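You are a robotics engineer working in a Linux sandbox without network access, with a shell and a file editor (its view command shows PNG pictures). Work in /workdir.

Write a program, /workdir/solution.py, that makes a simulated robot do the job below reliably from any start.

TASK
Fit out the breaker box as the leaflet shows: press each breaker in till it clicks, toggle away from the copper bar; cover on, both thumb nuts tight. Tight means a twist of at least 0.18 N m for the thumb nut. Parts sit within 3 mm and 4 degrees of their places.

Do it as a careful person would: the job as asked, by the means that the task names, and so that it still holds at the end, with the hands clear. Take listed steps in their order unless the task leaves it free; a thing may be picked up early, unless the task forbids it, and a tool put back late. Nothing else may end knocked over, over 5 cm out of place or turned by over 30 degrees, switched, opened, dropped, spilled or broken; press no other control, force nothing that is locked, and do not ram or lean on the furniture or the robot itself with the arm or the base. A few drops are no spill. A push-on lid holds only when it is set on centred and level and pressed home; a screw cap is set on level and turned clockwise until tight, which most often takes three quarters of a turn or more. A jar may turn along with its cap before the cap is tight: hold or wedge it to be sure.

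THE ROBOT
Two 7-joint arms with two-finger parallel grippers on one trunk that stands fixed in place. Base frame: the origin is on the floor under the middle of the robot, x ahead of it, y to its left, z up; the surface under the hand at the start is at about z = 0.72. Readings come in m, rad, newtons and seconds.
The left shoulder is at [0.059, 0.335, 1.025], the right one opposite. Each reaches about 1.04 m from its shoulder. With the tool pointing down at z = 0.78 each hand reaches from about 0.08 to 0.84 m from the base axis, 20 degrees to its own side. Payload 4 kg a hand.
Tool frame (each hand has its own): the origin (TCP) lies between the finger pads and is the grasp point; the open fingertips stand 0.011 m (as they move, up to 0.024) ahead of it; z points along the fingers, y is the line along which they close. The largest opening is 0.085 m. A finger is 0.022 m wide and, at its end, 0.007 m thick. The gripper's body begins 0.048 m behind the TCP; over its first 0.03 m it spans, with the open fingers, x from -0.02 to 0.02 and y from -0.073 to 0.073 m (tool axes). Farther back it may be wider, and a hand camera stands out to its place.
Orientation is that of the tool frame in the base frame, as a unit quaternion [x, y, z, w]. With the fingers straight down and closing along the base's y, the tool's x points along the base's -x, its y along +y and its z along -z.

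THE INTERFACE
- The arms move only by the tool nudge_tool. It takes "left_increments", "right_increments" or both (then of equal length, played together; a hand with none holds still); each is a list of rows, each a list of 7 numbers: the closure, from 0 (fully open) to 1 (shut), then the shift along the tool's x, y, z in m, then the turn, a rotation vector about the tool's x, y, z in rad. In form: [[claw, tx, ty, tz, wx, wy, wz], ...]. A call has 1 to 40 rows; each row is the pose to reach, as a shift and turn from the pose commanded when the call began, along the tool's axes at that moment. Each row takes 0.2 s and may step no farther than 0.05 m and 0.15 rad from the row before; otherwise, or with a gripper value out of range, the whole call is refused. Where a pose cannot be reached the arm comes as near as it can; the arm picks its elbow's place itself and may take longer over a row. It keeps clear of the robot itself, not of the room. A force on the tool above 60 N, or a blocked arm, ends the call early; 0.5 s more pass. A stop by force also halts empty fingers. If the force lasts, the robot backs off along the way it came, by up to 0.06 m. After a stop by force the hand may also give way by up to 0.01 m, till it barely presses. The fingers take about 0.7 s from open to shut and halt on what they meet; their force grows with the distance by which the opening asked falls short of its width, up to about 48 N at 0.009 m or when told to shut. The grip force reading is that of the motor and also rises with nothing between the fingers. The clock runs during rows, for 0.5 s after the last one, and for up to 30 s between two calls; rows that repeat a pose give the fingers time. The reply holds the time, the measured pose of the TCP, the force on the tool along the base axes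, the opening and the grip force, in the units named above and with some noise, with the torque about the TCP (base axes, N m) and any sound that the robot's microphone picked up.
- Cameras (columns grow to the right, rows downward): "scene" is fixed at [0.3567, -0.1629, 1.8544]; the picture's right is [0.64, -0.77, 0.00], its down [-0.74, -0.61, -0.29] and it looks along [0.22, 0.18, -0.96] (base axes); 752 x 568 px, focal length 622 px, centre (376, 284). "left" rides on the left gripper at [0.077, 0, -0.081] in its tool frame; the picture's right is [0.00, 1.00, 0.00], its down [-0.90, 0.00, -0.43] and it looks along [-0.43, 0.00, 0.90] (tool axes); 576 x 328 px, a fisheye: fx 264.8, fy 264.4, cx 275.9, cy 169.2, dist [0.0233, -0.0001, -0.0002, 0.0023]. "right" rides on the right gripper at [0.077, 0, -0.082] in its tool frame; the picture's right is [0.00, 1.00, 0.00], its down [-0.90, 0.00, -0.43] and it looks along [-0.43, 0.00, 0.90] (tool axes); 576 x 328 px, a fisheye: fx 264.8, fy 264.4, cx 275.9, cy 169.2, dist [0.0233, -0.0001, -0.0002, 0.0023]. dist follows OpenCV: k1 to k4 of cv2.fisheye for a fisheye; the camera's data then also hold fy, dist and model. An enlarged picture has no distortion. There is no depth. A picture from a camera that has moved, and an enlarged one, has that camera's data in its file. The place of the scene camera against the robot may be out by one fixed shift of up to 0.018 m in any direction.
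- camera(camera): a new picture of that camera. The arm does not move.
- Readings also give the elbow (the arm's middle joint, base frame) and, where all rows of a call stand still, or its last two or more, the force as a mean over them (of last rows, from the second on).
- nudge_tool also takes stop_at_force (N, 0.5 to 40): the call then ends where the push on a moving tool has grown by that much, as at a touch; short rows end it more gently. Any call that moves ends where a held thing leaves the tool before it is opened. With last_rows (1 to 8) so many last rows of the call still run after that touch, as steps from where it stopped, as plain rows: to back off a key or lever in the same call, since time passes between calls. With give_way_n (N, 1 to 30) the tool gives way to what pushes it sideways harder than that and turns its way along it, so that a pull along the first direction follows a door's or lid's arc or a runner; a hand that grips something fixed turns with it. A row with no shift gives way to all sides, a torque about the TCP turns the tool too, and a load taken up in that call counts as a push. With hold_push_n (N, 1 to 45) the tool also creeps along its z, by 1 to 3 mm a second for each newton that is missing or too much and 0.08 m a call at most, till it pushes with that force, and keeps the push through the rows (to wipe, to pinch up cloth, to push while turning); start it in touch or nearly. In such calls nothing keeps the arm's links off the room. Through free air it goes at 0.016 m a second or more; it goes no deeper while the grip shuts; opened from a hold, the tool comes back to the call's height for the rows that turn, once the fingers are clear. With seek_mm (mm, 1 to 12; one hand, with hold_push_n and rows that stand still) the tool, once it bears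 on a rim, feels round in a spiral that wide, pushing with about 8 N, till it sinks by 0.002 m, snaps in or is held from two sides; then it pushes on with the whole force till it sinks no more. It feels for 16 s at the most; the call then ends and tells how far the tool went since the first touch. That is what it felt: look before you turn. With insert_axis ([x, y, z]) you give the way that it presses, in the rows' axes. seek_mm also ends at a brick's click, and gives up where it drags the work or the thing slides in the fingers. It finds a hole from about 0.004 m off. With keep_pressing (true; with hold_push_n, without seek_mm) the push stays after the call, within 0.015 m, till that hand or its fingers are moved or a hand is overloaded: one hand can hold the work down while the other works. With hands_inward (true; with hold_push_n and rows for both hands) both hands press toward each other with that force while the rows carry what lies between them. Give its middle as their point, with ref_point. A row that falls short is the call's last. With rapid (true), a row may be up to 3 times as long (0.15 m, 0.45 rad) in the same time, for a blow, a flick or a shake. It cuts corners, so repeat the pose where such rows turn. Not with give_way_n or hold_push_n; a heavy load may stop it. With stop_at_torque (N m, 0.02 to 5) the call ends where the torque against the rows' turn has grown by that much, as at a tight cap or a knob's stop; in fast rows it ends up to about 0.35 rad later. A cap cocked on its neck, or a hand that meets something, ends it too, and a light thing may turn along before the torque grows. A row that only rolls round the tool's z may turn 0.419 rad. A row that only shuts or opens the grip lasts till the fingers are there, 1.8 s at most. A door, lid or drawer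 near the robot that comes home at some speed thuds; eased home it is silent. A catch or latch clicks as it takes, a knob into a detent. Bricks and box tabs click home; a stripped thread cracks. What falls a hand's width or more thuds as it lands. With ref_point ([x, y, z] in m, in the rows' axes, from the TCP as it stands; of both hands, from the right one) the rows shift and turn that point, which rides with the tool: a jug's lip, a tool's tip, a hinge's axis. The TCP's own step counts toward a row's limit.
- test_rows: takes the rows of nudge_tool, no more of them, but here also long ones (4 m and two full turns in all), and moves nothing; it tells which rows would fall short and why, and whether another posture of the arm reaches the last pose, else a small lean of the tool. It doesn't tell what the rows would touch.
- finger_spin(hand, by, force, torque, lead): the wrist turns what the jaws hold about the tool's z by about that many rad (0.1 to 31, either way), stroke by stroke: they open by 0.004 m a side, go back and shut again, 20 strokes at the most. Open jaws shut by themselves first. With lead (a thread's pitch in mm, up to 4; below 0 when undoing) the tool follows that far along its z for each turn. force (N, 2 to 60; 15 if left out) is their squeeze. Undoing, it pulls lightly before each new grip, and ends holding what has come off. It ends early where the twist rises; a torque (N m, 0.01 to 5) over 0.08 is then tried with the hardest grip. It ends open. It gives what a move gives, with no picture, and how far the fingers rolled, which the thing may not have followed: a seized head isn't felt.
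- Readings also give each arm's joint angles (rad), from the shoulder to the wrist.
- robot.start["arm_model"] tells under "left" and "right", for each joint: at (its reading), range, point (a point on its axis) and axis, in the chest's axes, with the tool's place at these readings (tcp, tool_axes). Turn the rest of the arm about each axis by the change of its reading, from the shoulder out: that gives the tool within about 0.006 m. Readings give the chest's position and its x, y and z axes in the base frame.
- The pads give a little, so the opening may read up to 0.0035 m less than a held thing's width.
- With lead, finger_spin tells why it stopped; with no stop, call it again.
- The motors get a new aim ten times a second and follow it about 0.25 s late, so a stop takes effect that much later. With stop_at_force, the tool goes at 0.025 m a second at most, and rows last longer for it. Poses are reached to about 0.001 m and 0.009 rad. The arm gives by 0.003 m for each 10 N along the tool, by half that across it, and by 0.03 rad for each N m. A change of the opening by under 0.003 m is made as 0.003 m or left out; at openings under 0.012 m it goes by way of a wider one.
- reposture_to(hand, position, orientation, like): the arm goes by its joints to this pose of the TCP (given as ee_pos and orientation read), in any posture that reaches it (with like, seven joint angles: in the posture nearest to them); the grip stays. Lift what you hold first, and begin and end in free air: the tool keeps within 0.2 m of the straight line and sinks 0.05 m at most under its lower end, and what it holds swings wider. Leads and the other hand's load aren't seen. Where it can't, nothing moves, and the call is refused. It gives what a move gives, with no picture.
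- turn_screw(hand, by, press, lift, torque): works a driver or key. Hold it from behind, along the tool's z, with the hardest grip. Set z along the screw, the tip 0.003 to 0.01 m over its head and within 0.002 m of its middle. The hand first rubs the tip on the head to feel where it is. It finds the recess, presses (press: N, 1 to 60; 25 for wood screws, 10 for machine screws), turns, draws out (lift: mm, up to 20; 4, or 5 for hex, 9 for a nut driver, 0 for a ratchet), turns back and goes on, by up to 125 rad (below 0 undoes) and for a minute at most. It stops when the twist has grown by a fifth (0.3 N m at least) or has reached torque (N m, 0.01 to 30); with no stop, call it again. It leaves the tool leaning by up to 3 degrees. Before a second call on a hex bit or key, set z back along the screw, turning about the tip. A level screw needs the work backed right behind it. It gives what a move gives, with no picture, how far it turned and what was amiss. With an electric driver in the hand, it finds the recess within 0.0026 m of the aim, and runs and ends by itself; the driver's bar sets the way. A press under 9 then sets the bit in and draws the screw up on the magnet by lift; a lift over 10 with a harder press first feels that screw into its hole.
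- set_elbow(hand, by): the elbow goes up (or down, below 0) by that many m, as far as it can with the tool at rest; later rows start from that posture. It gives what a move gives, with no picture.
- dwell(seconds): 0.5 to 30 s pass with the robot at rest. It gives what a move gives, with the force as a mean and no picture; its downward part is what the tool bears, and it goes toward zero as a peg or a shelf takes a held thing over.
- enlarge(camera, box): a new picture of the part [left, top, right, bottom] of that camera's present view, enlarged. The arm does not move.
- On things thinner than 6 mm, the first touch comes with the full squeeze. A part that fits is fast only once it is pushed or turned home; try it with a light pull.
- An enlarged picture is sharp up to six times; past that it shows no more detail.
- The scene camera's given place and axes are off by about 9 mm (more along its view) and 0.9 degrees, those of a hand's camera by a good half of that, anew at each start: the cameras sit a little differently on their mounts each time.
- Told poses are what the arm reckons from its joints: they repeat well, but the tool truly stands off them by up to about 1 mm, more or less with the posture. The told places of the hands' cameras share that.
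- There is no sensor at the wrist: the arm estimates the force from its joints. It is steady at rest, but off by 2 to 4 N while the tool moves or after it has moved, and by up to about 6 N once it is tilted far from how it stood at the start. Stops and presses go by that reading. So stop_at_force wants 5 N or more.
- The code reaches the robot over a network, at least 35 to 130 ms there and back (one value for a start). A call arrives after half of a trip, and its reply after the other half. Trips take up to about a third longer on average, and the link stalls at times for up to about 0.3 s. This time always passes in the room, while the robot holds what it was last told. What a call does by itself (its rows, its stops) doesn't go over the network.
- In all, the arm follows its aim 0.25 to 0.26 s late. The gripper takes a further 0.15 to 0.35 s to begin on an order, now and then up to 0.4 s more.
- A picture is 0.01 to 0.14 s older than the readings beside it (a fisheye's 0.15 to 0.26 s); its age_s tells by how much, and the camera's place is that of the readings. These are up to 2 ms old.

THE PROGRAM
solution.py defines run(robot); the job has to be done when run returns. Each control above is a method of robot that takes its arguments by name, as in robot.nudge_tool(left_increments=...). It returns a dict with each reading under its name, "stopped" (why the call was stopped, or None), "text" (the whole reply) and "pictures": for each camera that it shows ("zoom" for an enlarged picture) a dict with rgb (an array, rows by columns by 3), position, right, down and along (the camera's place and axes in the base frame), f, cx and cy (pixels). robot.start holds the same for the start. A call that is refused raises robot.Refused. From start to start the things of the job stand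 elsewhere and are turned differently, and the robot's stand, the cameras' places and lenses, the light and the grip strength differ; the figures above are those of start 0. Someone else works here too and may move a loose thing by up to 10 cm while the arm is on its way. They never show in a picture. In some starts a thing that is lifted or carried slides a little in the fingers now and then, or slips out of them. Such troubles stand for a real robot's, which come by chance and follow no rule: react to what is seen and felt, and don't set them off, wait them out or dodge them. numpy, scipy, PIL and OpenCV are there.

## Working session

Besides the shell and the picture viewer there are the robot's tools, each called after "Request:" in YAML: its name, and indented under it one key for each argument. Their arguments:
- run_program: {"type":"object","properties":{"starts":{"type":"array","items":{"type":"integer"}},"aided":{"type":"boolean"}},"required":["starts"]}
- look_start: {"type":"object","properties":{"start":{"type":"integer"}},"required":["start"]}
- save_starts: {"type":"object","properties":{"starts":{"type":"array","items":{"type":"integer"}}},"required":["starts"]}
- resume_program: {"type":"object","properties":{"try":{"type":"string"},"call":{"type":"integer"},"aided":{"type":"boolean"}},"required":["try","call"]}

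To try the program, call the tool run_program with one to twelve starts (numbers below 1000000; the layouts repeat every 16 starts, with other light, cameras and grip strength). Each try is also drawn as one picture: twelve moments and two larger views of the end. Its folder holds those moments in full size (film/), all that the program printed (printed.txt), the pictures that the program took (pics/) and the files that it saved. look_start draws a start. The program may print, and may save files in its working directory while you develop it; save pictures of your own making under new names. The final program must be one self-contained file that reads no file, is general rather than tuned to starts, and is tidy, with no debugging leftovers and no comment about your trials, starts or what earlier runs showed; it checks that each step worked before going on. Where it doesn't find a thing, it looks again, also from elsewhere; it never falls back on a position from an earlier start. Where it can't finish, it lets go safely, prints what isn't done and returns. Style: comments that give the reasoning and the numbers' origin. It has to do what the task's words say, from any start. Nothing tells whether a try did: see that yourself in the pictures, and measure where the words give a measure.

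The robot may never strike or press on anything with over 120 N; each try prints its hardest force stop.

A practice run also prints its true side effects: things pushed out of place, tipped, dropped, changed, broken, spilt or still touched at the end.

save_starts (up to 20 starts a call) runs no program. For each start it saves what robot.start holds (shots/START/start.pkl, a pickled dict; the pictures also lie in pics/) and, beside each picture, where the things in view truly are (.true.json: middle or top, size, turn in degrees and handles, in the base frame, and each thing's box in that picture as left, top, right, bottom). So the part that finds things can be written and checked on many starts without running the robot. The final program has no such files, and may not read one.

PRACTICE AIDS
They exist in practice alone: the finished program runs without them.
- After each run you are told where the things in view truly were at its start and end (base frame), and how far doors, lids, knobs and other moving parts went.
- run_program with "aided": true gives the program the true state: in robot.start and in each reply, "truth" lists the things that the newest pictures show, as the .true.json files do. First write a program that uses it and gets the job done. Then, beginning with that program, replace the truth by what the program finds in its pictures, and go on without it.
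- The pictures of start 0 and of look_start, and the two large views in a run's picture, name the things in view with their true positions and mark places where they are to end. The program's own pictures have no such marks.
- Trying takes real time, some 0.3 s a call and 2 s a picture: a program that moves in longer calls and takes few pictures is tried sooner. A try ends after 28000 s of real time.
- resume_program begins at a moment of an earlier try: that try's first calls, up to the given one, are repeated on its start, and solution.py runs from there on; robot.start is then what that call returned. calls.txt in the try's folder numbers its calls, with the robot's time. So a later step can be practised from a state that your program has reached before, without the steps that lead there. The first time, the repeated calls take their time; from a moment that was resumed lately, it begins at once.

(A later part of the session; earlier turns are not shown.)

View /tmp/leaf.png

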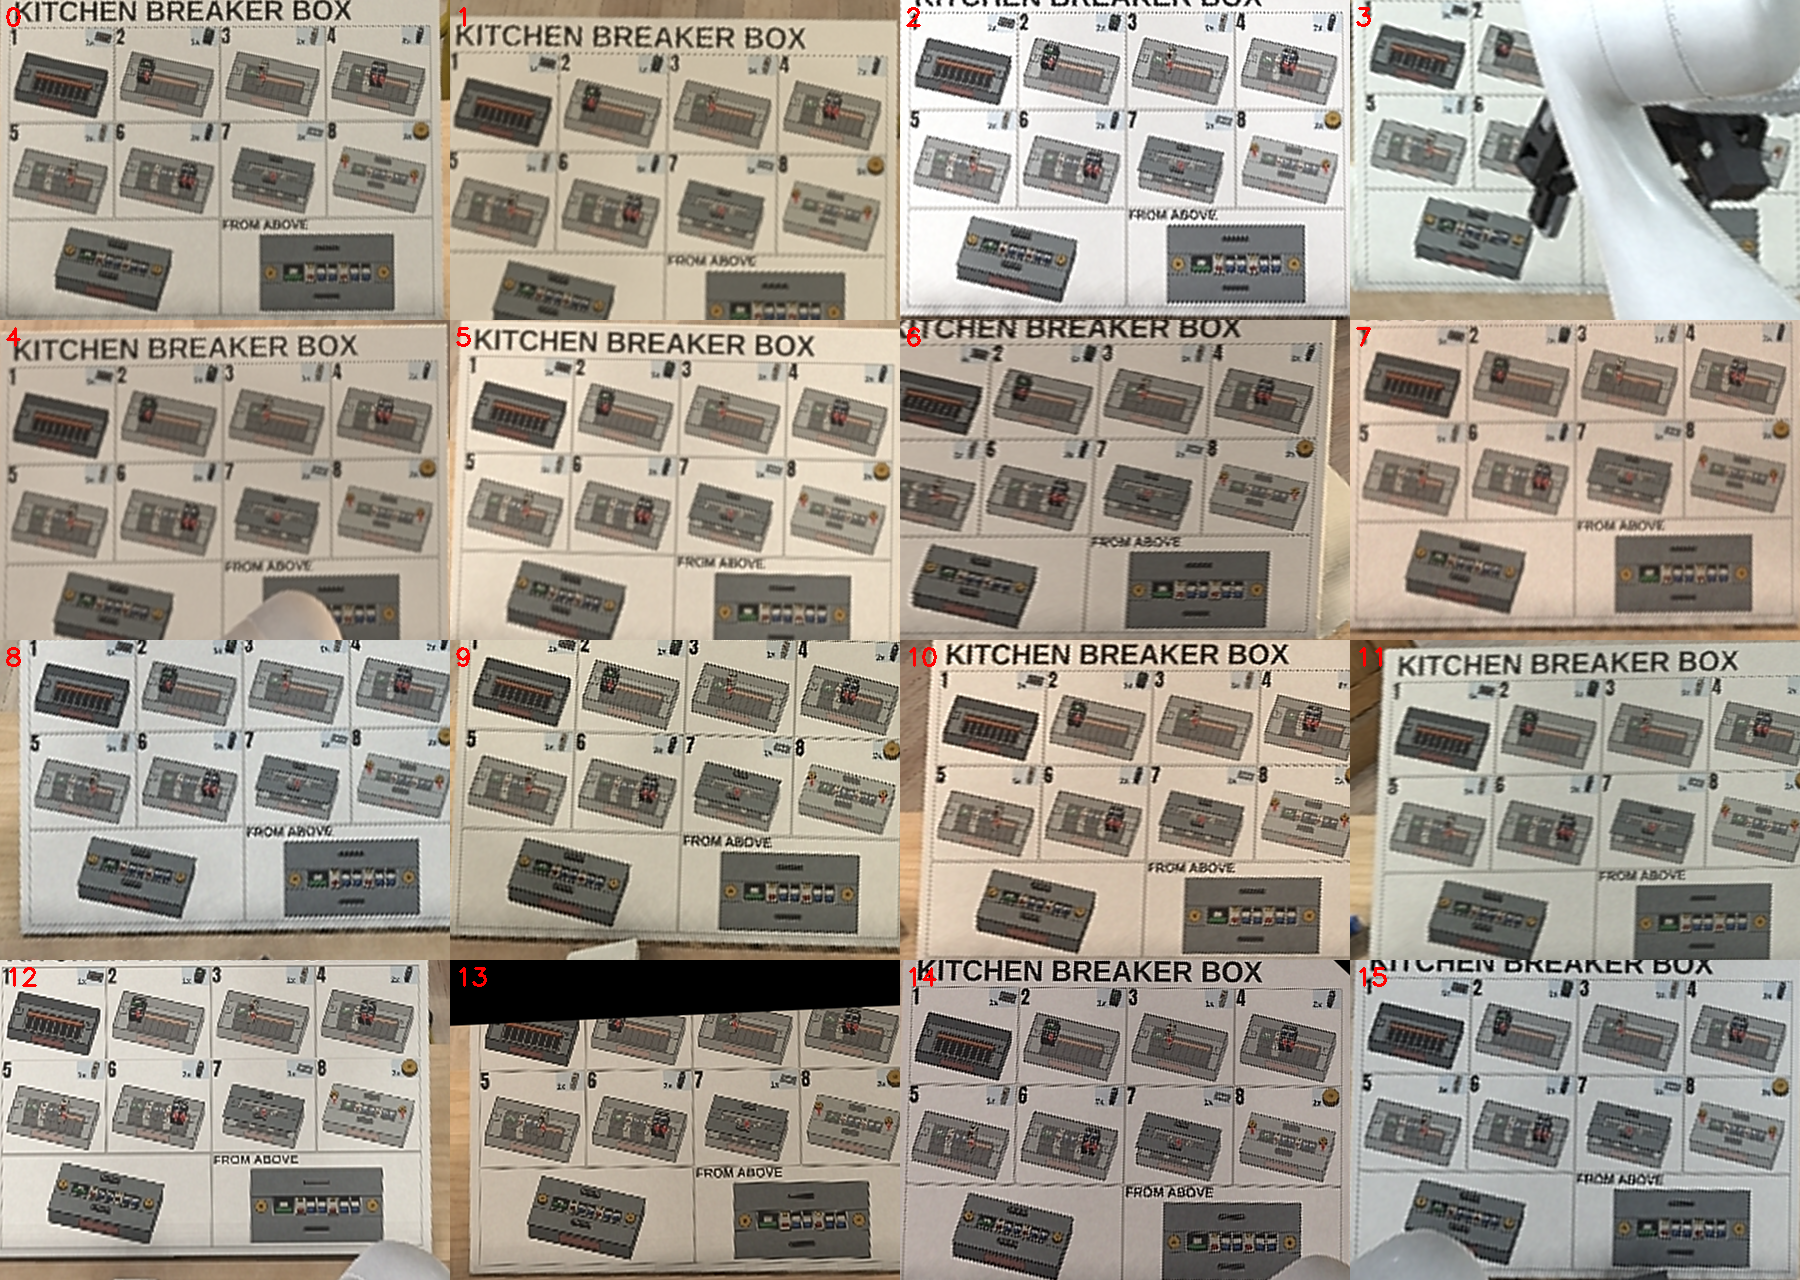

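Request:
run_program:
  starts: [500004,500005,500006,500007,730008,730010,730013,730014,910000,910001,910002,910003]

```text
start 500004: the program ran to its end; ended at 1380 s after 520 calls; force stops 0; side effects: none; picture: runs/042_start500004/film.png
truly, at the start (base frame, m): breaker cover middle [0.595, -0.31, 0.753], turned -90.0 degrees; double breaker middle [0.488, 0.417, 0.757], turned -130.0 degrees; ground-fault breaker middle [0.787, 0.284, 0.744], turned 65.0 degrees; single breaker middle [0.662, 0.338, 0.744], turned 108.0 degrees; single breaker middle [0.466, 0.191, 0.742], turned -180.0 degrees; ground-fault breaker middle [0.452, 0.289, 0.739], turned 180.0 degrees; single breaker middle [0.615, 0.427, 0.744], turned -168.0 degrees; single breaker middle [0.779, 0.366, 0.744], turned -7.0 degrees; thumb nut middle [0.754, 0.085, 0.74], turned 48.0 degrees; thumb nut middle [0.715, -0.259, 0.74], turned 124.0 degrees; breaker box middle [0.595, 0.03, 0.771], turned -90.0 degrees; breaker box kit board middle [0.64, -0.01, 0.73], turned -90.0 degrees; breaker box leaflet middle [0.902, -0.01, 0.853], turned -90.0 degrees
truly, at the end (base frame, m): breaker cover middle [0.596, 0.03, 0.811], turned -90.0 degrees; double breaker middle [0.596, 0.106, 0.782], turned -90.0 degrees; ground-fault breaker middle [0.596, -0.008, 0.782], turned -90.0 degrees; single breaker middle [0.596, 0.017, 0.782], turned -90.0 degrees; single breaker middle [0.596, 0.043, 0.782], turned -90.0 degrees; ground-fault breaker middle [0.596, 0.068, 0.782], turned -90.0 degrees; single breaker middle [0.596, -0.033, 0.782], turned -90.0 degrees; single breaker middle [0.596, -0.059, 0.782], turned -90.0 degrees; thumb nut middle [0.596, -0.099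, 0.809], turned -50.0 degrees; thumb nut middle [0.596, 0.159, 0.809], turned -132.0 degrees
Done.

start 500005: the program ran to its end; ended at 1317 s after 464 calls; force stops 0; side effects: none; picture: runs/042_start500005/film.png
truly, at the start (base frame, m): breaker cover middle [0.595, -0.36, 0.753], turned -90.0 degrees; double breaker middle [0.725, 0.408, 0.757], turned 85.0 degrees; ground-fault breaker middle [0.519, 0.286, 0.744], turned 85.0 degrees; single breaker middle [0.461, 0.167, 0.74], turned 180.0 degrees; single breaker middle [0.618, 0.421, 0.744], turned 86.0 degrees; ground-fault breaker middle [0.785, 0.207, 0.744], turned -3.0 degrees; single breaker middle [0.501, 0.364, 0.744], turned 9.0 degrees; single breaker middle [0.686, 0.198, 0.744], turned 48.0 degrees; thumb nut middle [0.719, -0.158, 0.74], turned -60.0 degrees; thumb nut middle [0.796, -0.38, 0.74], turned 65.0 degrees; breaker box middle [0.595, -0.02, 0.771], turned -90.0 degrees; breaker box kit board middle [0.64, -0.06, 0.73], turned -90.0 degrees; breaker box leaflet middle [0.903, -0.06, 0.853], turned -90.0 degrees
truly, at the end (base frame, m): breaker cover middle [0.595, -0.02, 0.811], turned -90.0 degrees; double breaker middle [0.595, 0.056, 0.782], turned -90.0 degrees; ground-fault breaker middle [0.595, 0.018, 0.782], turned -90.0 degrees; single breaker middle [0.596, -0.109, 0.782], turned -90.0 degrees; single breaker middle [0.595, -0.007, 0.782], turned -90.0 degrees; ground-fault breaker middle [0.596, -0.058, 0.782], turned -90.0 degrees; single breaker middle [0.595, -0.032, 0.782], turned -90.0 degrees; single breaker middle [0.596, -0.083, 0.782], turned -90.0 degrees; thumb nut middle [0.595, 0.109, 0.809], turned 57.0 degrees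; thumb nut middle [0.596, -0.149, 0.809], turned -115.0 degrees
Trouble: the fingers met something on their way to the single breaker.
Done.

start 500006: the program ran to its end; ended at 1394 s after 492 calls; force stops 0; side effects: none; picture: runs/042_start500006/film.png
truly, at the start (base frame, m): breaker cover middle [0.595, -0.41, 0.753], turned -90.0 degrees; double breaker middle [0.461, 0.335, 0.754], turned -180.0 degrees; ground-fault breaker middle [0.587, 0.39, 0.74], turned 90.0 degrees; single breaker middle [0.461, 0.171, 0.741], turned -180.0 degrees; single breaker middle [0.714, 0.121, 0.744], turned 40.0 degrees; ground-fault breaker middle [0.722, 0.038, 0.744], turned -23.0 degrees; single breaker middle [0.706, 0.392, 0.74], turned 90.0 degrees; single breaker middle [0.793, 0.169, 0.744], turned -13.0 degrees; thumb nut middle [0.765, -0.476, 0.74], turned 45.0 degrees; thumb nut middle [0.724, -0.219, 0.74], turned 41.0 degrees; breaker box middle [0.595, -0.07, 0.771], turned -90.0 degrees; breaker box kit board middle [0.64, -0.11, 0.73], turned -90.0 degrees
truly, at the end (base frame, m): breaker cover middle [0.596, -0.07, 0.811], turned -90.0 degrees; double breaker middle [0.596, 0.007, 0.782], turned -90.0 degrees; ground-fault breaker middle [0.596, -0.031, 0.782], turned -90.0 degrees; single breaker middle [0.596, -0.082, 0.782], turned -90.0 degrees; single breaker middle [0.596, -0.133, 0.782], turned -90.0 degrees; ground-fault breaker middle [0.596, -0.108, 0.782], turned -90.0 degrees; single breaker middle [0.596, -0.057, 0.782], turned -90.0 degrees; single breaker middle [0.596, -0.158, 0.782], turned -90.0 degrees; thumb nut middle [0.595, -0.199, 0.809], turned -117.0 degrees; thumb nut middle [0.596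, 0.059, 0.809], turned 109.0 degrees
Done.

start 500007: the program ran to its end; ended at 1442 s after 528 calls; force stops 0; side effects: none; picture: runs/042_start500007/film.png
truly, at the start (base frame, m): breaker cover middle [0.645, -0.31, 0.753], turned -90.0 degrees; double breaker middle [0.734, 0.469, 0.757], turned 97.0 degrees; ground-fault breaker middle [0.682, 0.29, 0.744], turned 4.0 degrees; single breaker middle [0.784, 0.13, 0.744], turned -158.0 degrees; single breaker middle [0.613, 0.476, 0.743], turned 90.0 degrees; ground-fault breaker middle [0.759, 0.377, 0.744], turned -127.0 degrees; single breaker middle [0.556, 0.398, 0.744], turned -117.0 degrees; single breaker middle [0.853, 0.348, 0.744], turned -18.0 degrees; thumb nut middle [0.781, -0.392, 0.74], turned 101.0 degrees; thumb nut middle [0.767, -0.339, 0.74], turned 90.0 degrees; breaker box middle [0.645, 0.03, 0.771], turned -90.0 degrees; breaker box kit board middle [0.69, -0.01, 0.73], turned -90.0 degrees
truly, at the end (base frame, m): breaker cover middle [0.646, 0.029, 0.811], turned -90.0 degrees; double breaker middle [0.646, 0.106, 0.782], turned -90.0 degrees; ground-fault breaker middle [0.646, 0.068, 0.782], turned -90.0 degrees; single breaker middle [0.646, -0.059, 0.782], turned -90.0 degrees; single breaker middle [0.646, 0.017, 0.782], turned -90.0 degrees; ground-fault breaker middle [0.646, -0.008, 0.782], turned -90.0 degrees; single breaker middle [0.646, 0.043, 0.782], turned -90.0 degrees; single breaker middle [0.646, -0.033, 0.782], turned -90.0 degrees; thumb nut middle [0.646, -0.099, 0.809], turned 86.0 degrees; thumb nut middle [0.646, 0.159, 0.809], turned 110.0 degrees
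Done.

start 730008: the program ran to its end; ended at 1486 s after 520 calls; force stops 0; side effects: none; picture: runs/042_start730008/film.png
truly, at the start (base frame, m): breaker cover middle [0.595, -0.31, 0.753], turned -90.0 degrees; double breaker middle [0.748, 0.414, 0.757], turned 44.0 degrees; ground-fault breaker middle [0.743, 0.333, 0.744], turned -42.0 degrees; single breaker middle [0.731, 0.094, 0.744], turned 179.0 degrees; single breaker middle [0.462, 0.302, 0.741], turned -180.0 degrees; ground-fault breaker middle [0.737, 0.19, 0.744], turned 137.0 degrees; single breaker middle [0.639, 0.445, 0.744], turned -25.0 degrees; single breaker middle [0.737, -0.02, 0.744], turned -135.0 degrees; thumb nut middle [0.793, -0.318, 0.74], turned 94.0 degrees; thumb nut middle [0.721, -0.24, 0.74], turned -15.0 degrees; breaker box middle [0.595, 0.03, 0.771], turned -90.0 degrees; breaker box kit board middle [0.64, -0.01, 0.73], turned -90.0 degrees
truly, at the end (base frame, m): breaker cover middle [0.596, 0.03, 0.811], turned -90.0 degrees; double breaker middle [0.596, 0.106, 0.782], turned -90.0 degrees; ground-fault breaker middle [0.596, 0.068, 0.782], turned -90.0 degrees; single breaker middle [0.596, -0.033, 0.782], turned -90.0 degrees; single breaker middle [0.596, 0.043, 0.782], turned -90.0 degrees; ground-fault breaker middle [0.596, -0.008, 0.782], turned -90.0 degrees; single breaker middle [0.596, 0.017, 0.782], turned -90.0 degrees; single breaker middle [0.596, -0.059, 0.782], turned -90.0 degrees; thumb nut middle [0.596, -0.099, 0.809], turned 78.0 degrees; thumb nut middle [0.596, 0.159, 0.809], turned -161.0 degrees
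Trouble: the single breaker slipped in the left hand.
Trouble: the single breaker slipped in the right hand.
Done.

start 730010: the program ran to its end; ended at 1643 s after 632 calls; force stops 0; side effects: none; picture: runs/042_start730010/film.png
truly, at the start (base frame, m): breaker cover middle [0.595, -0.41, 0.753], turned -90.0 degrees; double breaker middle [0.725, 0.357, 0.757], turned -16.0 degrees; ground-fault breaker middle [0.466, 0.22, 0.742], turned 180.0 degrees; single breaker middle [0.591, 0.228, 0.744], turned 92.0 degrees; single breaker middle [0.653, 0.394, 0.74], turned 90.0 degrees; ground-fault breaker middle [0.83, 0.205, 0.739], turned 0.0 degrees; single breaker middle [0.524, 0.341, 0.744], turned 108.0 degrees; single breaker middle [0.601, 0.131, 0.744], turned 172.0 degrees; thumb nut middle [0.795, -0.385, 0.74], turned 14.0 degrees; thumb nut middle [0.722, -0.21, 0.74], turned -36.0 degrees; breaker box middle [0.595, -0.07, 0.771], turned -90.0 degrees; breaker box kit board middle [0.64, -0.11, 0.73], turned -90.0 degrees; breaker box leaflet middle [0.902, -0.11, 0.853], turned -90.0 degrees
truly, at the end (base frame, m): breaker cover middle [0.595, -0.07, 0.811], turned -90.0 degrees; double breaker middle [0.596, 0.006, 0.782], turned -90.0 degrees; ground-fault breaker middle [0.596, -0.032, 0.782], turned -90.0 degrees; single breaker middle [0.596, -0.057, 0.782], turned -90.0 degrees; single breaker middle [0.595, -0.133, 0.782], turned -90.0 degrees; ground-fault breaker middle [0.595, -0.108, 0.782], turned -90.0 degrees; single breaker middle [0.595, -0.082, 0.782], turned -90.0 degrees; single breaker middle [0.595, -0.159, 0.782], turned -91.0 degrees; thumb nut middle [0.595, -0.199, 0.809], turned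 10.0 degrees; thumb nut middle [0.596, 0.059, 0.809], turned 63.0 degrees
Trouble: the fingers met something on their way to the double breaker.
Trouble: the double breaker slipped in the right hand.
Trouble: the single breaker slipped in the right hand.
Trouble: the ground-fault breaker slipped in the left hand.
Trouble: the ground-fault breaker slipped in the right hand.
Trouble: the single breaker slipped in the left hand.
Trouble: the thumb nut slipped in the right hand.
Trouble: the thumb nut slipped in the right hand.
Done.

start 730013: the program ran to its end; ended at 1860 s after 723 calls; force stops 0; side effects: none; picture: runs/042_start730013/film.png
truly, at the start (base frame, m): breaker cover middle [0.595, -0.41, 0.753], turned -90.0 degrees; double breaker middle [0.692, 0.252, 0.757], turned 26.0 degrees; ground-fault breaker middle [0.604, 0.188, 0.744], turned -152.0 degrees; single breaker middle [0.628, 0.39, 0.74], turned 90.0 degrees; single breaker middle [0.661, 0.125, 0.744], turned -95.0 degrees; ground-fault breaker middle [0.461, 0.083, 0.74], turned -180.0 degrees; single breaker middle [0.458, 0.204, 0.739], turned -180.0 degrees; single breaker middle [0.8, 0.178, 0.744], turned 0.0 degrees; thumb nut middle [0.75, -0.223, 0.74], turned 164.0 degrees; thumb nut middle [0.811, -0.384, 0.733], turned -147.0 degrees; breaker box middle [0.595, -0.07, 0.771], turned -90.0 degrees; breaker box kit board middle [0.64, -0.11, 0.73], turned -90.0 degrees
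truly, at the end (base frame, m): breaker cover middle [0.595, -0.071, 0.811], turned -90.0 degrees; double breaker middle [0.595, 0.007, 0.782], turned -90.0 degrees; ground-fault breaker middle [0.596, -0.108, 0.782], turned -90.0 degrees; single breaker middle [0.596, -0.082, 0.782], turned -90.0 degrees; single breaker middle [0.596, -0.057, 0.782], turned -90.0 degrees; ground-fault breaker middle [0.596, -0.031, 0.782], turned -90.0 degrees; single breaker middle [0.596, -0.133, 0.782], turned -90.0 degrees; single breaker middle [0.596, -0.158, 0.782], turned -90.0 degrees; thumb nut middle [0.595, 0.059, 0.809], turned -24.0 degrees; thumb nut middle [0.596, -0.199, 0.809], turned -53.0 degrees
Trouble: the double breaker slipped in the left hand.
Trouble: the ground-fault breaker slipped in the right hand.
Trouble: the ground-fault breaker slipped in the right hand.
Trouble: the single breaker slipped in the left hand.
Trouble: the single breaker slipped in the right hand.
Trouble: the single breaker slipped in the right hand.
Trouble: the single breaker slipped in the left hand.
Trouble: the thumb nut slipped in the right hand.
Done.

start 730014: the program ran to its end; ended at 1379 s after 509 calls; force stops 0; side effects: none; picture: runs/042_start730014/film.png
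truly, at the start (base frame, m): breaker cover middle [0.595, -0.36, 0.753], turned -90.0 degrees; double breaker middle [0.821, 0.27, 0.753], turned 0.0 degrees; ground-fault breaker middle [0.489, 0.263, 0.744], turned 47.0 degrees; single breaker middle [0.675, 0.283, 0.744], turned 130.0 degrees; single breaker middle [0.581, 0.45, 0.739], turned 90.0 degrees; ground-fault breaker middle [0.722, -0.036, 0.744], turned -167.0 degrees; single breaker middle [0.56, 0.257, 0.769], turned 30.0 degrees; single breaker middle [0.706, 0.395, 0.744], turned 144.0 degrees; thumb nut middle [0.833, -0.363, 0.728], turned -21.0 degrees; thumb nut middle [0.739, -0.153, 0.74], turned -122.0 degrees; breaker box middle [0.595, -0.02, 0.771], turned -90.0 degrees; breaker box kit board middle [0.64, -0.06, 0.73], turned -90.0 degrees; breaker box leaflet middle [0.903, -0.06, 0.853], turned -90.0 degrees
truly, at the end (base frame, m): breaker cover middle [0.596, -0.02, 0.811], turned -90.0 degrees; double breaker middle [0.596, 0.056, 0.782], turned -90.0 degrees; ground-fault breaker middle [0.596, 0.018, 0.782], turned -90.0 degrees; single breaker middle [0.596, -0.083, 0.782], turned -90.0 degrees; single breaker middle [0.596, -0.032, 0.782], turned -90.0 degrees; ground-fault breaker middle [0.596, -0.058, 0.782], turned -90.0 degrees; single breaker middle [0.596, -0.007, 0.782], turned -90.0 degrees; single breaker middle [0.596, -0.109, 0.782], turned -90.0 degrees; thumb nut middle [0.596, -0.149, 0.809], turned -148.0 degrees; thumb nut middle [0.596, 0.109, 0.809], turned -44.0 degrees
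Trouble: the single breaker slipped in the right hand.
Trouble: the grip on the ground-fault breaker is 0 mm wide.
Trouble: the ground-fault breaker slipped in the left hand.
Done.

start 910000: the program ran to its end; ended at 1278 s after 446 calls; force stops 0; side effects: none; picture: runs/042_start910000/film.png
truly, at the start (base frame, m): breaker cover middle [0.595, -0.41, 0.753], turned -90.0 degrees; double breaker middle [0.626, 0.138, 0.757], turned -20.0 degrees; ground-fault breaker middle [0.463, 0.212, 0.741], turned -180.0 degrees; single breaker middle [0.745, 0.368, 0.744], turned 79.0 degrees; single breaker middle [0.477, 0.316, 0.744], turned -180.0 degrees; ground-fault breaker middle [0.771, 0.129, 0.744], turned 164.0 degrees; single breaker middle [0.628, 0.386, 0.741], turned 90.0 degrees; single breaker middle [0.821, 0.196, 0.74], turned 0.0 degrees; thumb nut middle [0.729, -0.378, 0.74], turned -161.0 degrees; thumb nut middle [0.745, -0.248, 0.74], turned 116.0 degrees; breaker box middle [0.595, -0.07, 0.771], turned -90.0 degrees; breaker box kit board middle [0.64, -0.11, 0.73], turned -90.0 degrees
truly, at the end (base frame, m): breaker cover middle [0.596, -0.069, 0.811], turned -90.0 degrees; double breaker middle [0.596, 0.007, 0.782], turned -90.0 degrees; ground-fault breaker middle [0.596, -0.031, 0.782], turned -90.0 degrees; single breaker middle [0.596, -0.133, 0.782], turned -90.0 degrees; single breaker middle [0.596, -0.057, 0.782], turned -90.0 degrees; ground-fault breaker middle [0.596, -0.107, 0.782], turned -90.0 degrees; single breaker middle [0.596, -0.082, 0.782], turned -90.0 degrees; single breaker middle [0.596, -0.158, 0.782], turned -90.0 degrees; thumb nut middle [0.596, 0.06, 0.809], turned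 28.0 degrees; thumb nut middle [0.596, -0.198, 0.809], turned 141.0 degrees
Done.

start 910001: the program ran to its end; ended at 1537 s after 562 calls; force stops 0; side effects: none; picture: runs/042_start910001/film.png
truly, at the start (base frame, m): breaker cover middle [0.595, -0.26, 0.753], turned -90.0 degrees; double breaker middle [0.829, 0.301, 0.751], turned -5.0 degrees; ground-fault breaker middle [0.541, 0.533, 0.742], turned 90.0 degrees; single breaker middle [0.74, 0.491, 0.744], turned 162.0 degrees; single breaker middle [0.744, 0.29, 0.744], turned 122.0 degrees; ground-fault breaker middle [0.683, 0.404, 0.744], turned 92.0 degrees; single breaker middle [0.648, 0.328, 0.744], turned 128.0 degrees; single breaker middle [0.459, 0.257, 0.74], turned -180.0 degrees; thumb nut middle [0.734, -0.071, 0.74], turned -94.0 degrees; thumb nut middle [0.765, -0.21, 0.74], turned 83.0 degrees; breaker box middle [0.595, 0.08, 0.771], turned -90.0 degrees; breaker box kit board middle [0.639, 0.04, 0.73], turned -90.0 degrees; breaker box leaflet middle [0.902, 0.04, 0.853], turned -90.0 degrees
truly, at the end (base frame, m): breaker cover middle [0.595, 0.08, 0.811], turned -90.0 degrees; double breaker middle [0.596, 0.156, 0.782], turned -91.0 degrees; ground-fault breaker middle [0.595, 0.041, 0.782], turned -90.0 degrees; single breaker middle [0.595, 0.016, 0.782], turned -90.0 degrees; single breaker middle [0.595, 0.067, 0.782], turned -90.0 degrees; ground-fault breaker middle [0.595, 0.118, 0.782], turned -90.0 degrees; single breaker middle [0.595, 0.092, 0.782], turned -90.0 degrees; single breaker middle [0.595, -0.009, 0.782], turned -90.0 degrees; thumb nut middle [0.595, -0.049, 0.809], turned 104.0 degrees; thumb nut middle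 [0.596, 0.209, 0.809], turned -122.0 degrees
Trouble: the double breaker slipped in the right hand.
Done.

start 910002: the program ran to its end; ended at 1316 s after 465 calls; force stops 0; side effects: none; picture: runs/042_start910002/film.png
truly, at the start (base frame, m): breaker cover middle [0.645, -0.41, 0.753], turned -90.0 degrees; double breaker middle [0.749, 0.408, 0.751], turned 90.0 degrees; ground-fault breaker middle [0.592, 0.388, 0.741], turned 90.0 degrees; single breaker middle [0.62, 0.245, 0.744], turned 168.0 degrees; single breaker middle [0.525, 0.262, 0.744], turned -180.0 degrees; ground-fault breaker middle [0.681, 0.285, 0.744], turned 3.0 degrees; single breaker middle [0.764, 0.285, 0.744], turned 18.0 degrees; single breaker middle [0.77, 0.123, 0.744], turned 86.0 degrees; thumb nut middle [0.816, -0.266, 0.74], turned 176.0 degrees; thumb nut middle [0.762, -0.331, 0.74], turned 179.0 degrees; breaker box middle [0.645, -0.07, 0.771], turned -90.0 degrees; breaker box kit board middle [0.69, -0.11, 0.73], turned -90.0 degrees
truly, at the end (base frame, m): breaker cover middle [0.645, -0.069, 0.811], turned -90.0 degrees; double breaker middle [0.645, 0.007, 0.782], turned -90.0 degrees; ground-fault breaker middle [0.645, -0.108, 0.782], turned -90.0 degrees; single breaker middle [0.645, -0.133, 0.782], turned -90.0 degrees; single breaker middle [0.645, -0.057, 0.782], turned -90.0 degrees; ground-fault breaker middle [0.645, -0.032, 0.782], turned -90.0 degrees; single breaker middle [0.645, -0.082, 0.782], turned -89.0 degrees; single breaker middle [0.646, -0.159, 0.782], turned -90.0 degrees; thumb nut middle [0.645, 0.059, 0.809], turned 133.0 degrees; thumb nut middle [0.646, -0.199, 0.809], turned 111.0 degrees
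Done.

start 910003: the program ran to its end; ended at 3273 s after 1631 calls; force stops 0; side effects: none; picture: runs/042_start910003/film.png
truly, at the start (base frame, m): breaker cover middle [0.595, -0.31, 0.753], turned -90.0 degrees; double breaker middle [0.759, 0.465, 0.757], turned 125.0 degrees; ground-fault breaker middle [0.632, 0.477, 0.743], turned 90.0 degrees; single breaker middle [0.525, 0.24, 0.744], turned -39.0 degrees; single breaker middle [0.698, 0.289, 0.744], turned -141.0 degrees; ground-fault breaker middle [0.66, 0.228, 0.744], turned -89.0 degrees; single breaker middle [0.551, 0.369, 0.744], turned -58.0 degrees; single breaker middle [0.658, 0.386, 0.744], turned -88.0 degrees; thumb nut middle [0.758, -0.385, 0.74], turned 0.0 degrees; thumb nut middle [0.816, -0.351, 0.733], turned -86.0 degrees; breaker box middle [0.595, 0.03, 0.771], turned -90.0 degrees; breaker box kit board middle [0.64, -0.01, 0.73], turned -90.0 degrees
truly, at the end (base frame, m): breaker cover middle [0.595, -0.31, 0.753], turned -90.0 degrees; double breaker middle [0.595, 0.106, 0.782], turned -90.0 degrees; ground-fault breaker middle [0.595, 0.068, 0.782], turned -90.0 degrees; single breaker middle [0.525, 0.24, 0.744], turned -43.0 degrees; single breaker middle [0.699, 0.289, 0.744], turned -141.0 degrees; ground-fault breaker middle [0.33, -0.089, 0.756], turned -32.0 degrees; single breaker middle [0.595, 0.043, 0.782], turned -90.0 degrees; single breaker middle [0.595, 0.017, 0.782], turned -90.0 degrees; thumb nut middle [0.758, -0.385, 0.74], turned -1.0 degrees; thumb nut middle [0.816, -0.351, 0.733], turned -86.0 degrees
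Trouble: the double breaker slipped in the right hand.
Trouble: the single breaker slipped in the right hand.
Trouble: the ground-fault breaker slipped in the left hand.
Trouble: no ground-fault breaker is to be seen.
Trouble: no ground-fault breaker is to be seen.
Trouble: no ground-fault breaker is to be seen.
Trouble: no ground-fault breaker is to be seen.
Trouble: no ground-fault breaker is to be seen.
Trouble: no ground-fault breaker is to be seen.
Trouble: no ground-fault breaker is to be seen.
Trouble: no ground-fault breaker is to be seen.
Trouble: no ground-fault breaker is to be seen.
Trouble: no ground-fault breaker is to be seen.
Trouble: no ground-fault breaker is to be seen.
Trouble: no ground-fault breaker is to be seen.
Trouble: no ground-fault breaker is to be seen.
Not done: the ground-fault breaker in place 5, the single breaker in place 6, the single breaker in place 7, the cover, the left thumb nut, the right thumb nut
```

```bash
cd /workdir && cmp solution.py /tmp/final_041.py && cat src/p2b_find.py
```

```text
# ---------------------------------------------------------------------------- finding things

def ramp(value, low, high):
    return np.clip((value - low) / (high - low), 0, 1)


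def tint(name, rgb):
    """How well white-balanced pixels go with a colour, from 0 to 1.

    The bounds lie midway between what the pictures show of it and of the things around it.
    """
    r, g, b = np.moveaxis(rgb, -1, 0)
    wood = ramp((r - b) / (r + b + 20), 0.06, 0.12)
    brass = ramp((g - b) / (g + b + 20), 0.18, 0.26) * (r > 0.95 * g)
    return {"wood": lambda: wood,
            "grey": lambda: 1 - wood,
            "black": lambda: np.maximum((1 - wood) * ramp(g, 165, 125), ramp(g, 75, 55)),
            "dark": lambda: (1 - wood) * ramp(g, 110, 70),
            "white": lambda: (1 - wood) * ramp(g, 65, 100),
            "blue": lambda: ramp((b - r) / (b + 20), 0.17, 0.3),
            "green": lambda: ramp((g - np.maximum(r, b)) / (g + 20), 0.06, 0.14),
            "red": lambda: ramp((r - g - 1.5 * np.abs(g - b)) / (r + 20), 0.12, 0.25),
            "copper": lambda: ramp((r - g) / (r + 20), 0.22, 0.32),
            "brass": lambda: brass,
            "no brass": lambda: 1 - brass}[name]()


def lattice(x, y, z):
    return block(x, y, z) * MM


class Kind:
    """What the things of one sort look like and how they may lie.

    paints: (colour, points that show it, weight); the first one is looked for first.
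    rests: the ways it may lie, as turns; leans: the ways it may also have fallen.
    yaws, grain: how many headings to guess, and how far apart.
    tries: how many of the guesses at one spot to fit.
    """

    def __init__(self, name, shape, paints, rests, leans, yaws, grain, tries=12):
        self.name, self.shape, self.paints = name, shape, paints
        self.yaws, self.grain, self.tries = yaws, grain, tries
        self.rests, self.leans = ([shift(z=-apply(way, shape.corners)[:, 2].min()) @ way for way in ways]
                                  for ways in (rests, leans))


ON_SIDES = [turn(y=np.pi / 2), turn(y=-np.pi / 2)]
ON_ENDS = [turn(x=np.pi / 2), turn(x=-np.pi / 2)]
ANY_WAY_UP = [turn(*swing(unit(up), (0, 0, 1))) if up[:2].any() else turn(x=np.pi * (up[2] < 0))
              for up in block(*[(-1, -0.4, 0, 0.4, 1)] * 3) if np.abs(up).max() == 1]


def breaker_kind(name, slots, body, toggle):
    sides = np.array([-1, 1]) * (slots * PITCH / 2 - 4)
    inside = np.vstack([lattice(sides, (-33, -11, 11, 33), (13, 29, 46)),
                        lattice(sides, (-32, -8, 16), (4,)), lattice(sides, (-16, 14), (58,))])
    paints = [(toggle, lattice(sides - np.sign(sides) * 3.5, (-12, -8), (72,)), 1), (body, inside, 3)]
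    kind = Kind(name, breaker_shape(slots, body == "white"), paints,
                [np.eye(4), *ON_SIDES, *ON_ENDS], ANY_WAY_UP, 24, 4 * MM)
    kind.slots = slots
    return kind


DOUBLE = breaker_kind("double breaker", 2, "black", "green")
GROUND_FAULT = breaker_kind("ground-fault breaker", 1, "white", "red")
SINGLE = breaker_kind("single breaker", 1, "black", "blue")
# From left to right, as the leaflet shows.
ROW = [DOUBLE, GROUND_FAULT, SINGLE, SINGLE, GROUND_FAULT, SINGLE, SINGLE]

NUT_KIND = Kind("thumb nut", NUT, [("brass", circle(9, 11.5, count=8)[1:] * MM, 2),
                                   ("no brass", lattice((-15, 15), (-15, 15), (-4, 26)), 1)],
                [turn(y=-angle * DEG) for angle in (0, 90, 180, 55)],
                [turn(y=-angle * DEG) for angle in range(0, 181, 18)], 12, 4 * MM, tries=26)
COVER_KIND = Kind("cover", COVER, [
    ("dark", lattice((-22, 0, 22), (HANDLE_Y,), (20,)), 1),
    ("dark", lattice((-22, 0, 22), (-HANDLE_Y,), (20,)), 1),
    ("white", lattice((-145, -105, -65, 65, 105, 145), (-75, -30, 30, 75), (PLATE,)), 3),
    ("wood", lattice((-80, -40, 0, 40, 80), (0,), (PLATE,)), 1)], [np.eye(4)],
    [turn(x * DEG, y * DEG) for x, y in ((0, 13), (0, 24), (22, 0), (33, 0), (45, 0), (15, 13), (-15, 13))], 72, 8 * MM)
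BOX_KIND = Kind("box", BOX, [
    ("copper", lattice(np.arange(-96, 97, 24), (29.5,), (20,)), 2),
    ("dark", lattice(np.arange(-96, 97, 48), (-25, 5), (SEAT,)), 1),
    ("grey", lattice((-143, -70, 0, 70, 143), (-73, 73), (BOX_TOP,)), 1)], [np.eye(4)], [], 72, 8 * MM)

# The parts in the order in which they go in, and their poses in the box.
KIT = [*ROW, COVER_KIND, NUT_KIND, NUT_KIND]
SEATS = [*(shift(*slot_seat(sum(kind.slots for kind in ROW[:k]), ROW[k].slots) * MM) for k in range(len(ROW))),
         shift(z=BOX_TOP * MM), *(shift(side * STUD_X * MM, 0, NUT_SEAT * MM) for side in (-1, 1))]


class Thing:
    def __init__(self, kind, place, shape=None):
        self.kind, self.pose = kind, place
        self.shape = shape or kind.shape

    @property
    def middle(self):
        return apply(self.pose, self.shape.middle)


def colour_at(views, colour, points, others=()):
    """The colour's match at the points in each view, and whether that view shows them."""
    flat = points.reshape(-1, 3)
    values, seen = np.zeros((2, len(views), len(flat)), np.float32)
    for k, view in enumerate(views):
        if colour not in view.tints:
            view.tints[colour] = tint(colour, view.rgb * view.hand.balance)
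        column, row = np.clip(np.rint(view.project(flat)).astype(int), 0, view.size - 1).T
        seen[k] = view.unblocked[row, column] & (view.shows(flat, others) if others else True)
        values[k] = view.tints[colour][row, column] * seen[k]
    shape = (len(views), *points.shape[:-1])
    return values.reshape(shape), seen.reshape(shape)


def likeness(kind, places, views, others=()):
    """How well the colours in the views go with a thing at each of the poses, from 0 to 1."""
    total = 0
    for colour, points, weight in kind.paints:
        world = points @ places[:, :3, :3].transpose(0, 2, 1) + places[:, None, :3, 3]
        values, seen = colour_at(views, colour, world, others)
        total += weight * values.sum(axis=(0, 2)) / np.maximum(seen.sum(axis=(0, 2)), len(points) / 2)
    return total / sum(weight for *_, weight in kind.paints)


def guesses(kind, views, centre, extent, level, others, rests):
    """Poses within the extent of the centre that the colours allow, the likeliest first."""
    colour, points, _ = kind.paints[0]
    axes = [np.arange(c - e, c + e, kind.grain) for c, e in zip(centre, extent)]
    found, scores = [np.empty((0, 4, 4))], [[]]
    for rest in rests:
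        # The mark is the first paint's uppermost part, which the thing itself is least apt to hide.
        marks = apply(rest, points)
        mark = marks[marks[:, 2] > marks[:, 2].max() - 5 * MM].mean(axis=0)
        grid = np.stack(np.meshgrid(*axes, [level + mark[2]]), axis=-1).reshape(-1, 3)
        grid = grid[colour_at(views, colour, grid)[0].max(axis=0) > 0.5]
        values, seen = colour_at(views, colour, grid, others)
        # Even so, it may show in no more than a quarter of the views.
        grid = grid[values.sum(axis=0) > 0.24 * np.maximum(seen.sum(axis=0), 1)]
        if len(grid) == 0:
            continue
        round_from_above = kind.shape is NUT and abs(rest[2, 2]) > 0.99
        for yaw in np.linspace(0, 2 * np.pi, 1 if round_from_above else kind.yaws, endpoint=False):
            places = np.tile(turn(z=yaw) @ shift(*-mark) @ rest, (len(grid), 1, 1))
            places[:, :3, 3] += grid
            found.append(places)
            scores.append(likeness(kind, places, views))
    scores = np.concatenate(scores)
    order = np.argsort(-scores)
    return np.vstack(found)[order[scores[order] > 0.55]]


def tumbled_guesses(kind, views, centre, extent, table, things, others, known):
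    """Poses in which a thing may have come to lie on other things, the likeliest first.

    Two views have to agree on where its mark is. It is turned every way about that, and
    has to touch what lies under it, give or take the 10 mm that a guess may be off.
    known: the poses of its like, whose marks are not to be taken for its own.
    """
    colour, points, _ = kind.paints[0]
    mark = points.mean(axis=0)
    axes = [np.arange(c - e, c + e, kind.grain) for c, e in zip(centre, extent)]
    ground = np.stack(np.meshgrid(*axes, [table]), axis=-1).reshape(-1, 3)
    # The seated breakers' toggles are 0.1 m over the table.
    layers = (ground + (0, 0, height) for height in np.arange(kind.grain, 0.1 + 1.3 * kind.shape.radius, kind.grain))
    grid = np.vstack([layer[colour_at(views, colour, layer)[0].sum(axis=0) > 1.2] for layer in layers])
    for thing in things:
        if thing.shape is LEAFLET:         # its pictures show the parts too
            grid = grid[LEAFLET.depths(apply(inverse(thing.pose), grid))[:, 0] > 12 * MM]
    values, seen = colour_at(views, colour, grid, others)
    for (k, view), place in product(enumerate(views), known):
        eye = view.camera[:3, 3]
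        miss = np.linalg.norm(np.cross(unit(grid - eye), apply(place, mark) - eye), axis=1)
        seen[k] *= miss > np.linalg.norm(points[0] - mark) + 6 * MM
    votes = np.sum((values - 0.2) * seen, axis=0)
    grid, votes = grid[votes > 0.9], votes[votes > 0.9]
    turns = np.array([turn(z=yaw) @ pose(rotation=lean[:3, :3]) @ shift(*-mark)
                      for yaw in np.linspace(0, 2 * np.pi, kind.yaws, endpoint=False) for lean in kind.leans])
    found, skin, middle = [np.empty((0, 4, 4))], kind.shape.skin[::5], kind.shape.middle
    core = middle + (skin - middle) * np.maximum(1 - 20 * MM / np.ptp(kind.shape.bounds, axis=0), 0)
    while len(grid) and len(found) <= 8:
        distances = np.linalg.norm(grid - grid[votes.argmax()], axis=1)
        spot = grid[(distances < 20 * MM) & (votes > votes.max() - 0.4)].mean(axis=0)
        places, terrain = shift(*spot) @ turns, Terrain(things, table, spot[2] + 5 * MM)
        places = places[terrain.headroom(places, core)[0] > -2 * MM]
        places = places[terrain.headroom(places, skin)[0] < 8 * MM]
        scores = likeness(kind, places, views)
        found.append(places[np.argsort(-scores)[:np.sum(scores > 0.5)]])
        grid, votes = grid[distances > 25 * MM], votes[distances > 25 * MM]
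    return np.vstack(found)


# How far a guess may be off. What lies over the board's edge leans by up to 20 degrees.
ROUGH = [8 * MM] * 3 + [15 * DEG] * 3
ROUGH_LEVEL = [15 * MM, 15 * MM, 6 * MM, 0.1 * DEG, 0.1 * DEG, 10 * DEG]
SURE = 0.6                                 # true fits rate 0.7 to 1, false ones under 0.5


def merit(kind, place, views, leeway, reaches, others):
    """Fits a pose, and rates it by its edges.

    The colours only have to go along, as a thing hides up to a third of its own paints,
    and a white breaker's sides mirror the wood.
    """
    place, support = fit(kind.shape, place, views, leeway, reaches, others)
    colours = ramp(likeness(kind, place[None], views, others)[0], 0.2, 0.45 if kind is GROUND_FAULT else 0.65)
    if kind is NUT_KIND:                   # brass may glare white, and nothing else has its shape
        colours = max(colours, ramp(support, 0.8, 0.9))
    return support * colours, place


def right_way_up(nut, view):
    """A nut's pose, turned over about its disc if a close view shows that face of it."""
    over, sight = shift(z=(HUB + NUT_TOP) * MM) @ turn(x=np.pi), view.camera[:3, 3] - nut[:3, 3]
    facing = nut[:3, 2] @ unit(sight)
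    plain = nut if facing > 0 else nut @ over
    bore, sink = (fit(rim, place, [view], [0.3 * MM] * 3 + [0.1 * DEG] * 3, (1, 1))[1]
                  for rim, place in ((BORE, plain), (COUNTERSINK, plain @ over)))
    if abs(facing) < 0.5 or view.focal[0] * MM / np.linalg.norm(sight) < 2 or max(bore, sink) < 0.6:
        return nut
    # The bore's edge shows from both sides, the countersink's rates 0.5 at most on the wrong one.
    return plain if bore > sink + 0.25 else plain @ over


def best_views(views, thing, others):
    """The three nearest views that show a third of a thing, or else the last one."""
    points = apply(thing.pose, thing.shape.skin[::20])
    return sorted((view for view in views if view.shows(points, others).mean() > 0.33),
                  key=lambda view: np.linalg.norm(view.camera[:3, 3] - thing.middle))[:3] or views[-1:]


def find(kind, views, centre, extent, level, others=()):
    """The things of a kind that the views show at rest near the centre, at about a level."""
    places = guesses(kind, views, centre[:2], extent, level, others, kind.rests)
    return sift(kind, places, views, others, 1, kind.tries)


def sift(kind, places, views, others, most, patience, jostles=0):
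    """The things that the views show at about some of these poses, the surest first.

    most: how many there can be; five more spots than that are tried, with so many poses each.
    jostles: how often the best fits are tried anew from close by, as clutter may have misled them.
    """
    leeway, chance = ROUGH_LEVEL if kind is BOX_KIND else ROUGH, np.random.default_rng(0)
    mark, results, kept = kind.paints[0][1].mean(axis=0), [], []
    for _ in range(most + 5):
        if len(places) == 0:
            break
        # Take the guesses round the best one's mark, and of those each way of lying once.
        marks = places[:, :3, :3] @ mark + places[:, :3, 3]
        near = np.linalg.norm((marks - marks[0])[:, :2], axis=1) < 16 * MM
        group, places, tries = places[near], places[~near], []
        while len(group) and len(tries) < patience:
            tries.append(group[0])
            group = group[np.sum(group[:, :3, :3] * group[0, :3, :3], axis=(1, 2)) < 1 + 2 * np.cos(20 * DEG)]
        useful = best_views(views, Thing(kind, tries[0]), others)
        coarse = (22, 14) * (kind is COVER_KIND) + (9, 6, 4, 2.5)      # a few degrees are much at its ends
        rated = [merit(kind, place, useful, leeway, coarse, others) for place in tries]
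        rated = [merit(kind, place, useful, leeway, (4, 3, 2, 1.5, 1.5), others)
                 for _, place in sorted(rated, key=lambda pair: -pair[0])[:4 + jostles]]
        for left in range(jostles, 0, -1):
            rated.sort(key=lambda pair: -pair[0])
            for k, (value, place) in enumerate(rated[:left + 2]):
                guess = moved(place, chance.normal(0, [2.5 * MM] * 3 + [6 * DEG] * 3), mark)
                rated[k] = max(rated[k], merit(kind, guess, useful, leeway, (6, 4, 3, 2, 1.5, 1.5), others),
                               key=lambda pair: pair[0])
        results += [(value, Thing(kind, place)) for value, place in rated if value > SURE]
        kept = []
        for value, thing in sorted(results, key=lambda pair: -pair[0]):
            if not any(overlap(thing, other) for other in (*kept, *others)):
                kept.append(thing)
        if jostles and len(kept) >= most:  # such a search is slow, so it ends as soon as it can
            break
    return kept


def overlap(a, b):
    """Whether two things would take up the same room."""
    inner = a.shape.middle + 0.6 * (a.shape.skin - a.shape.middle)
    return np.mean(b.shape.depths(apply(inverse(b.pose) @ a.pose, inner)).min(axis=1) < 0) > 0.05
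```

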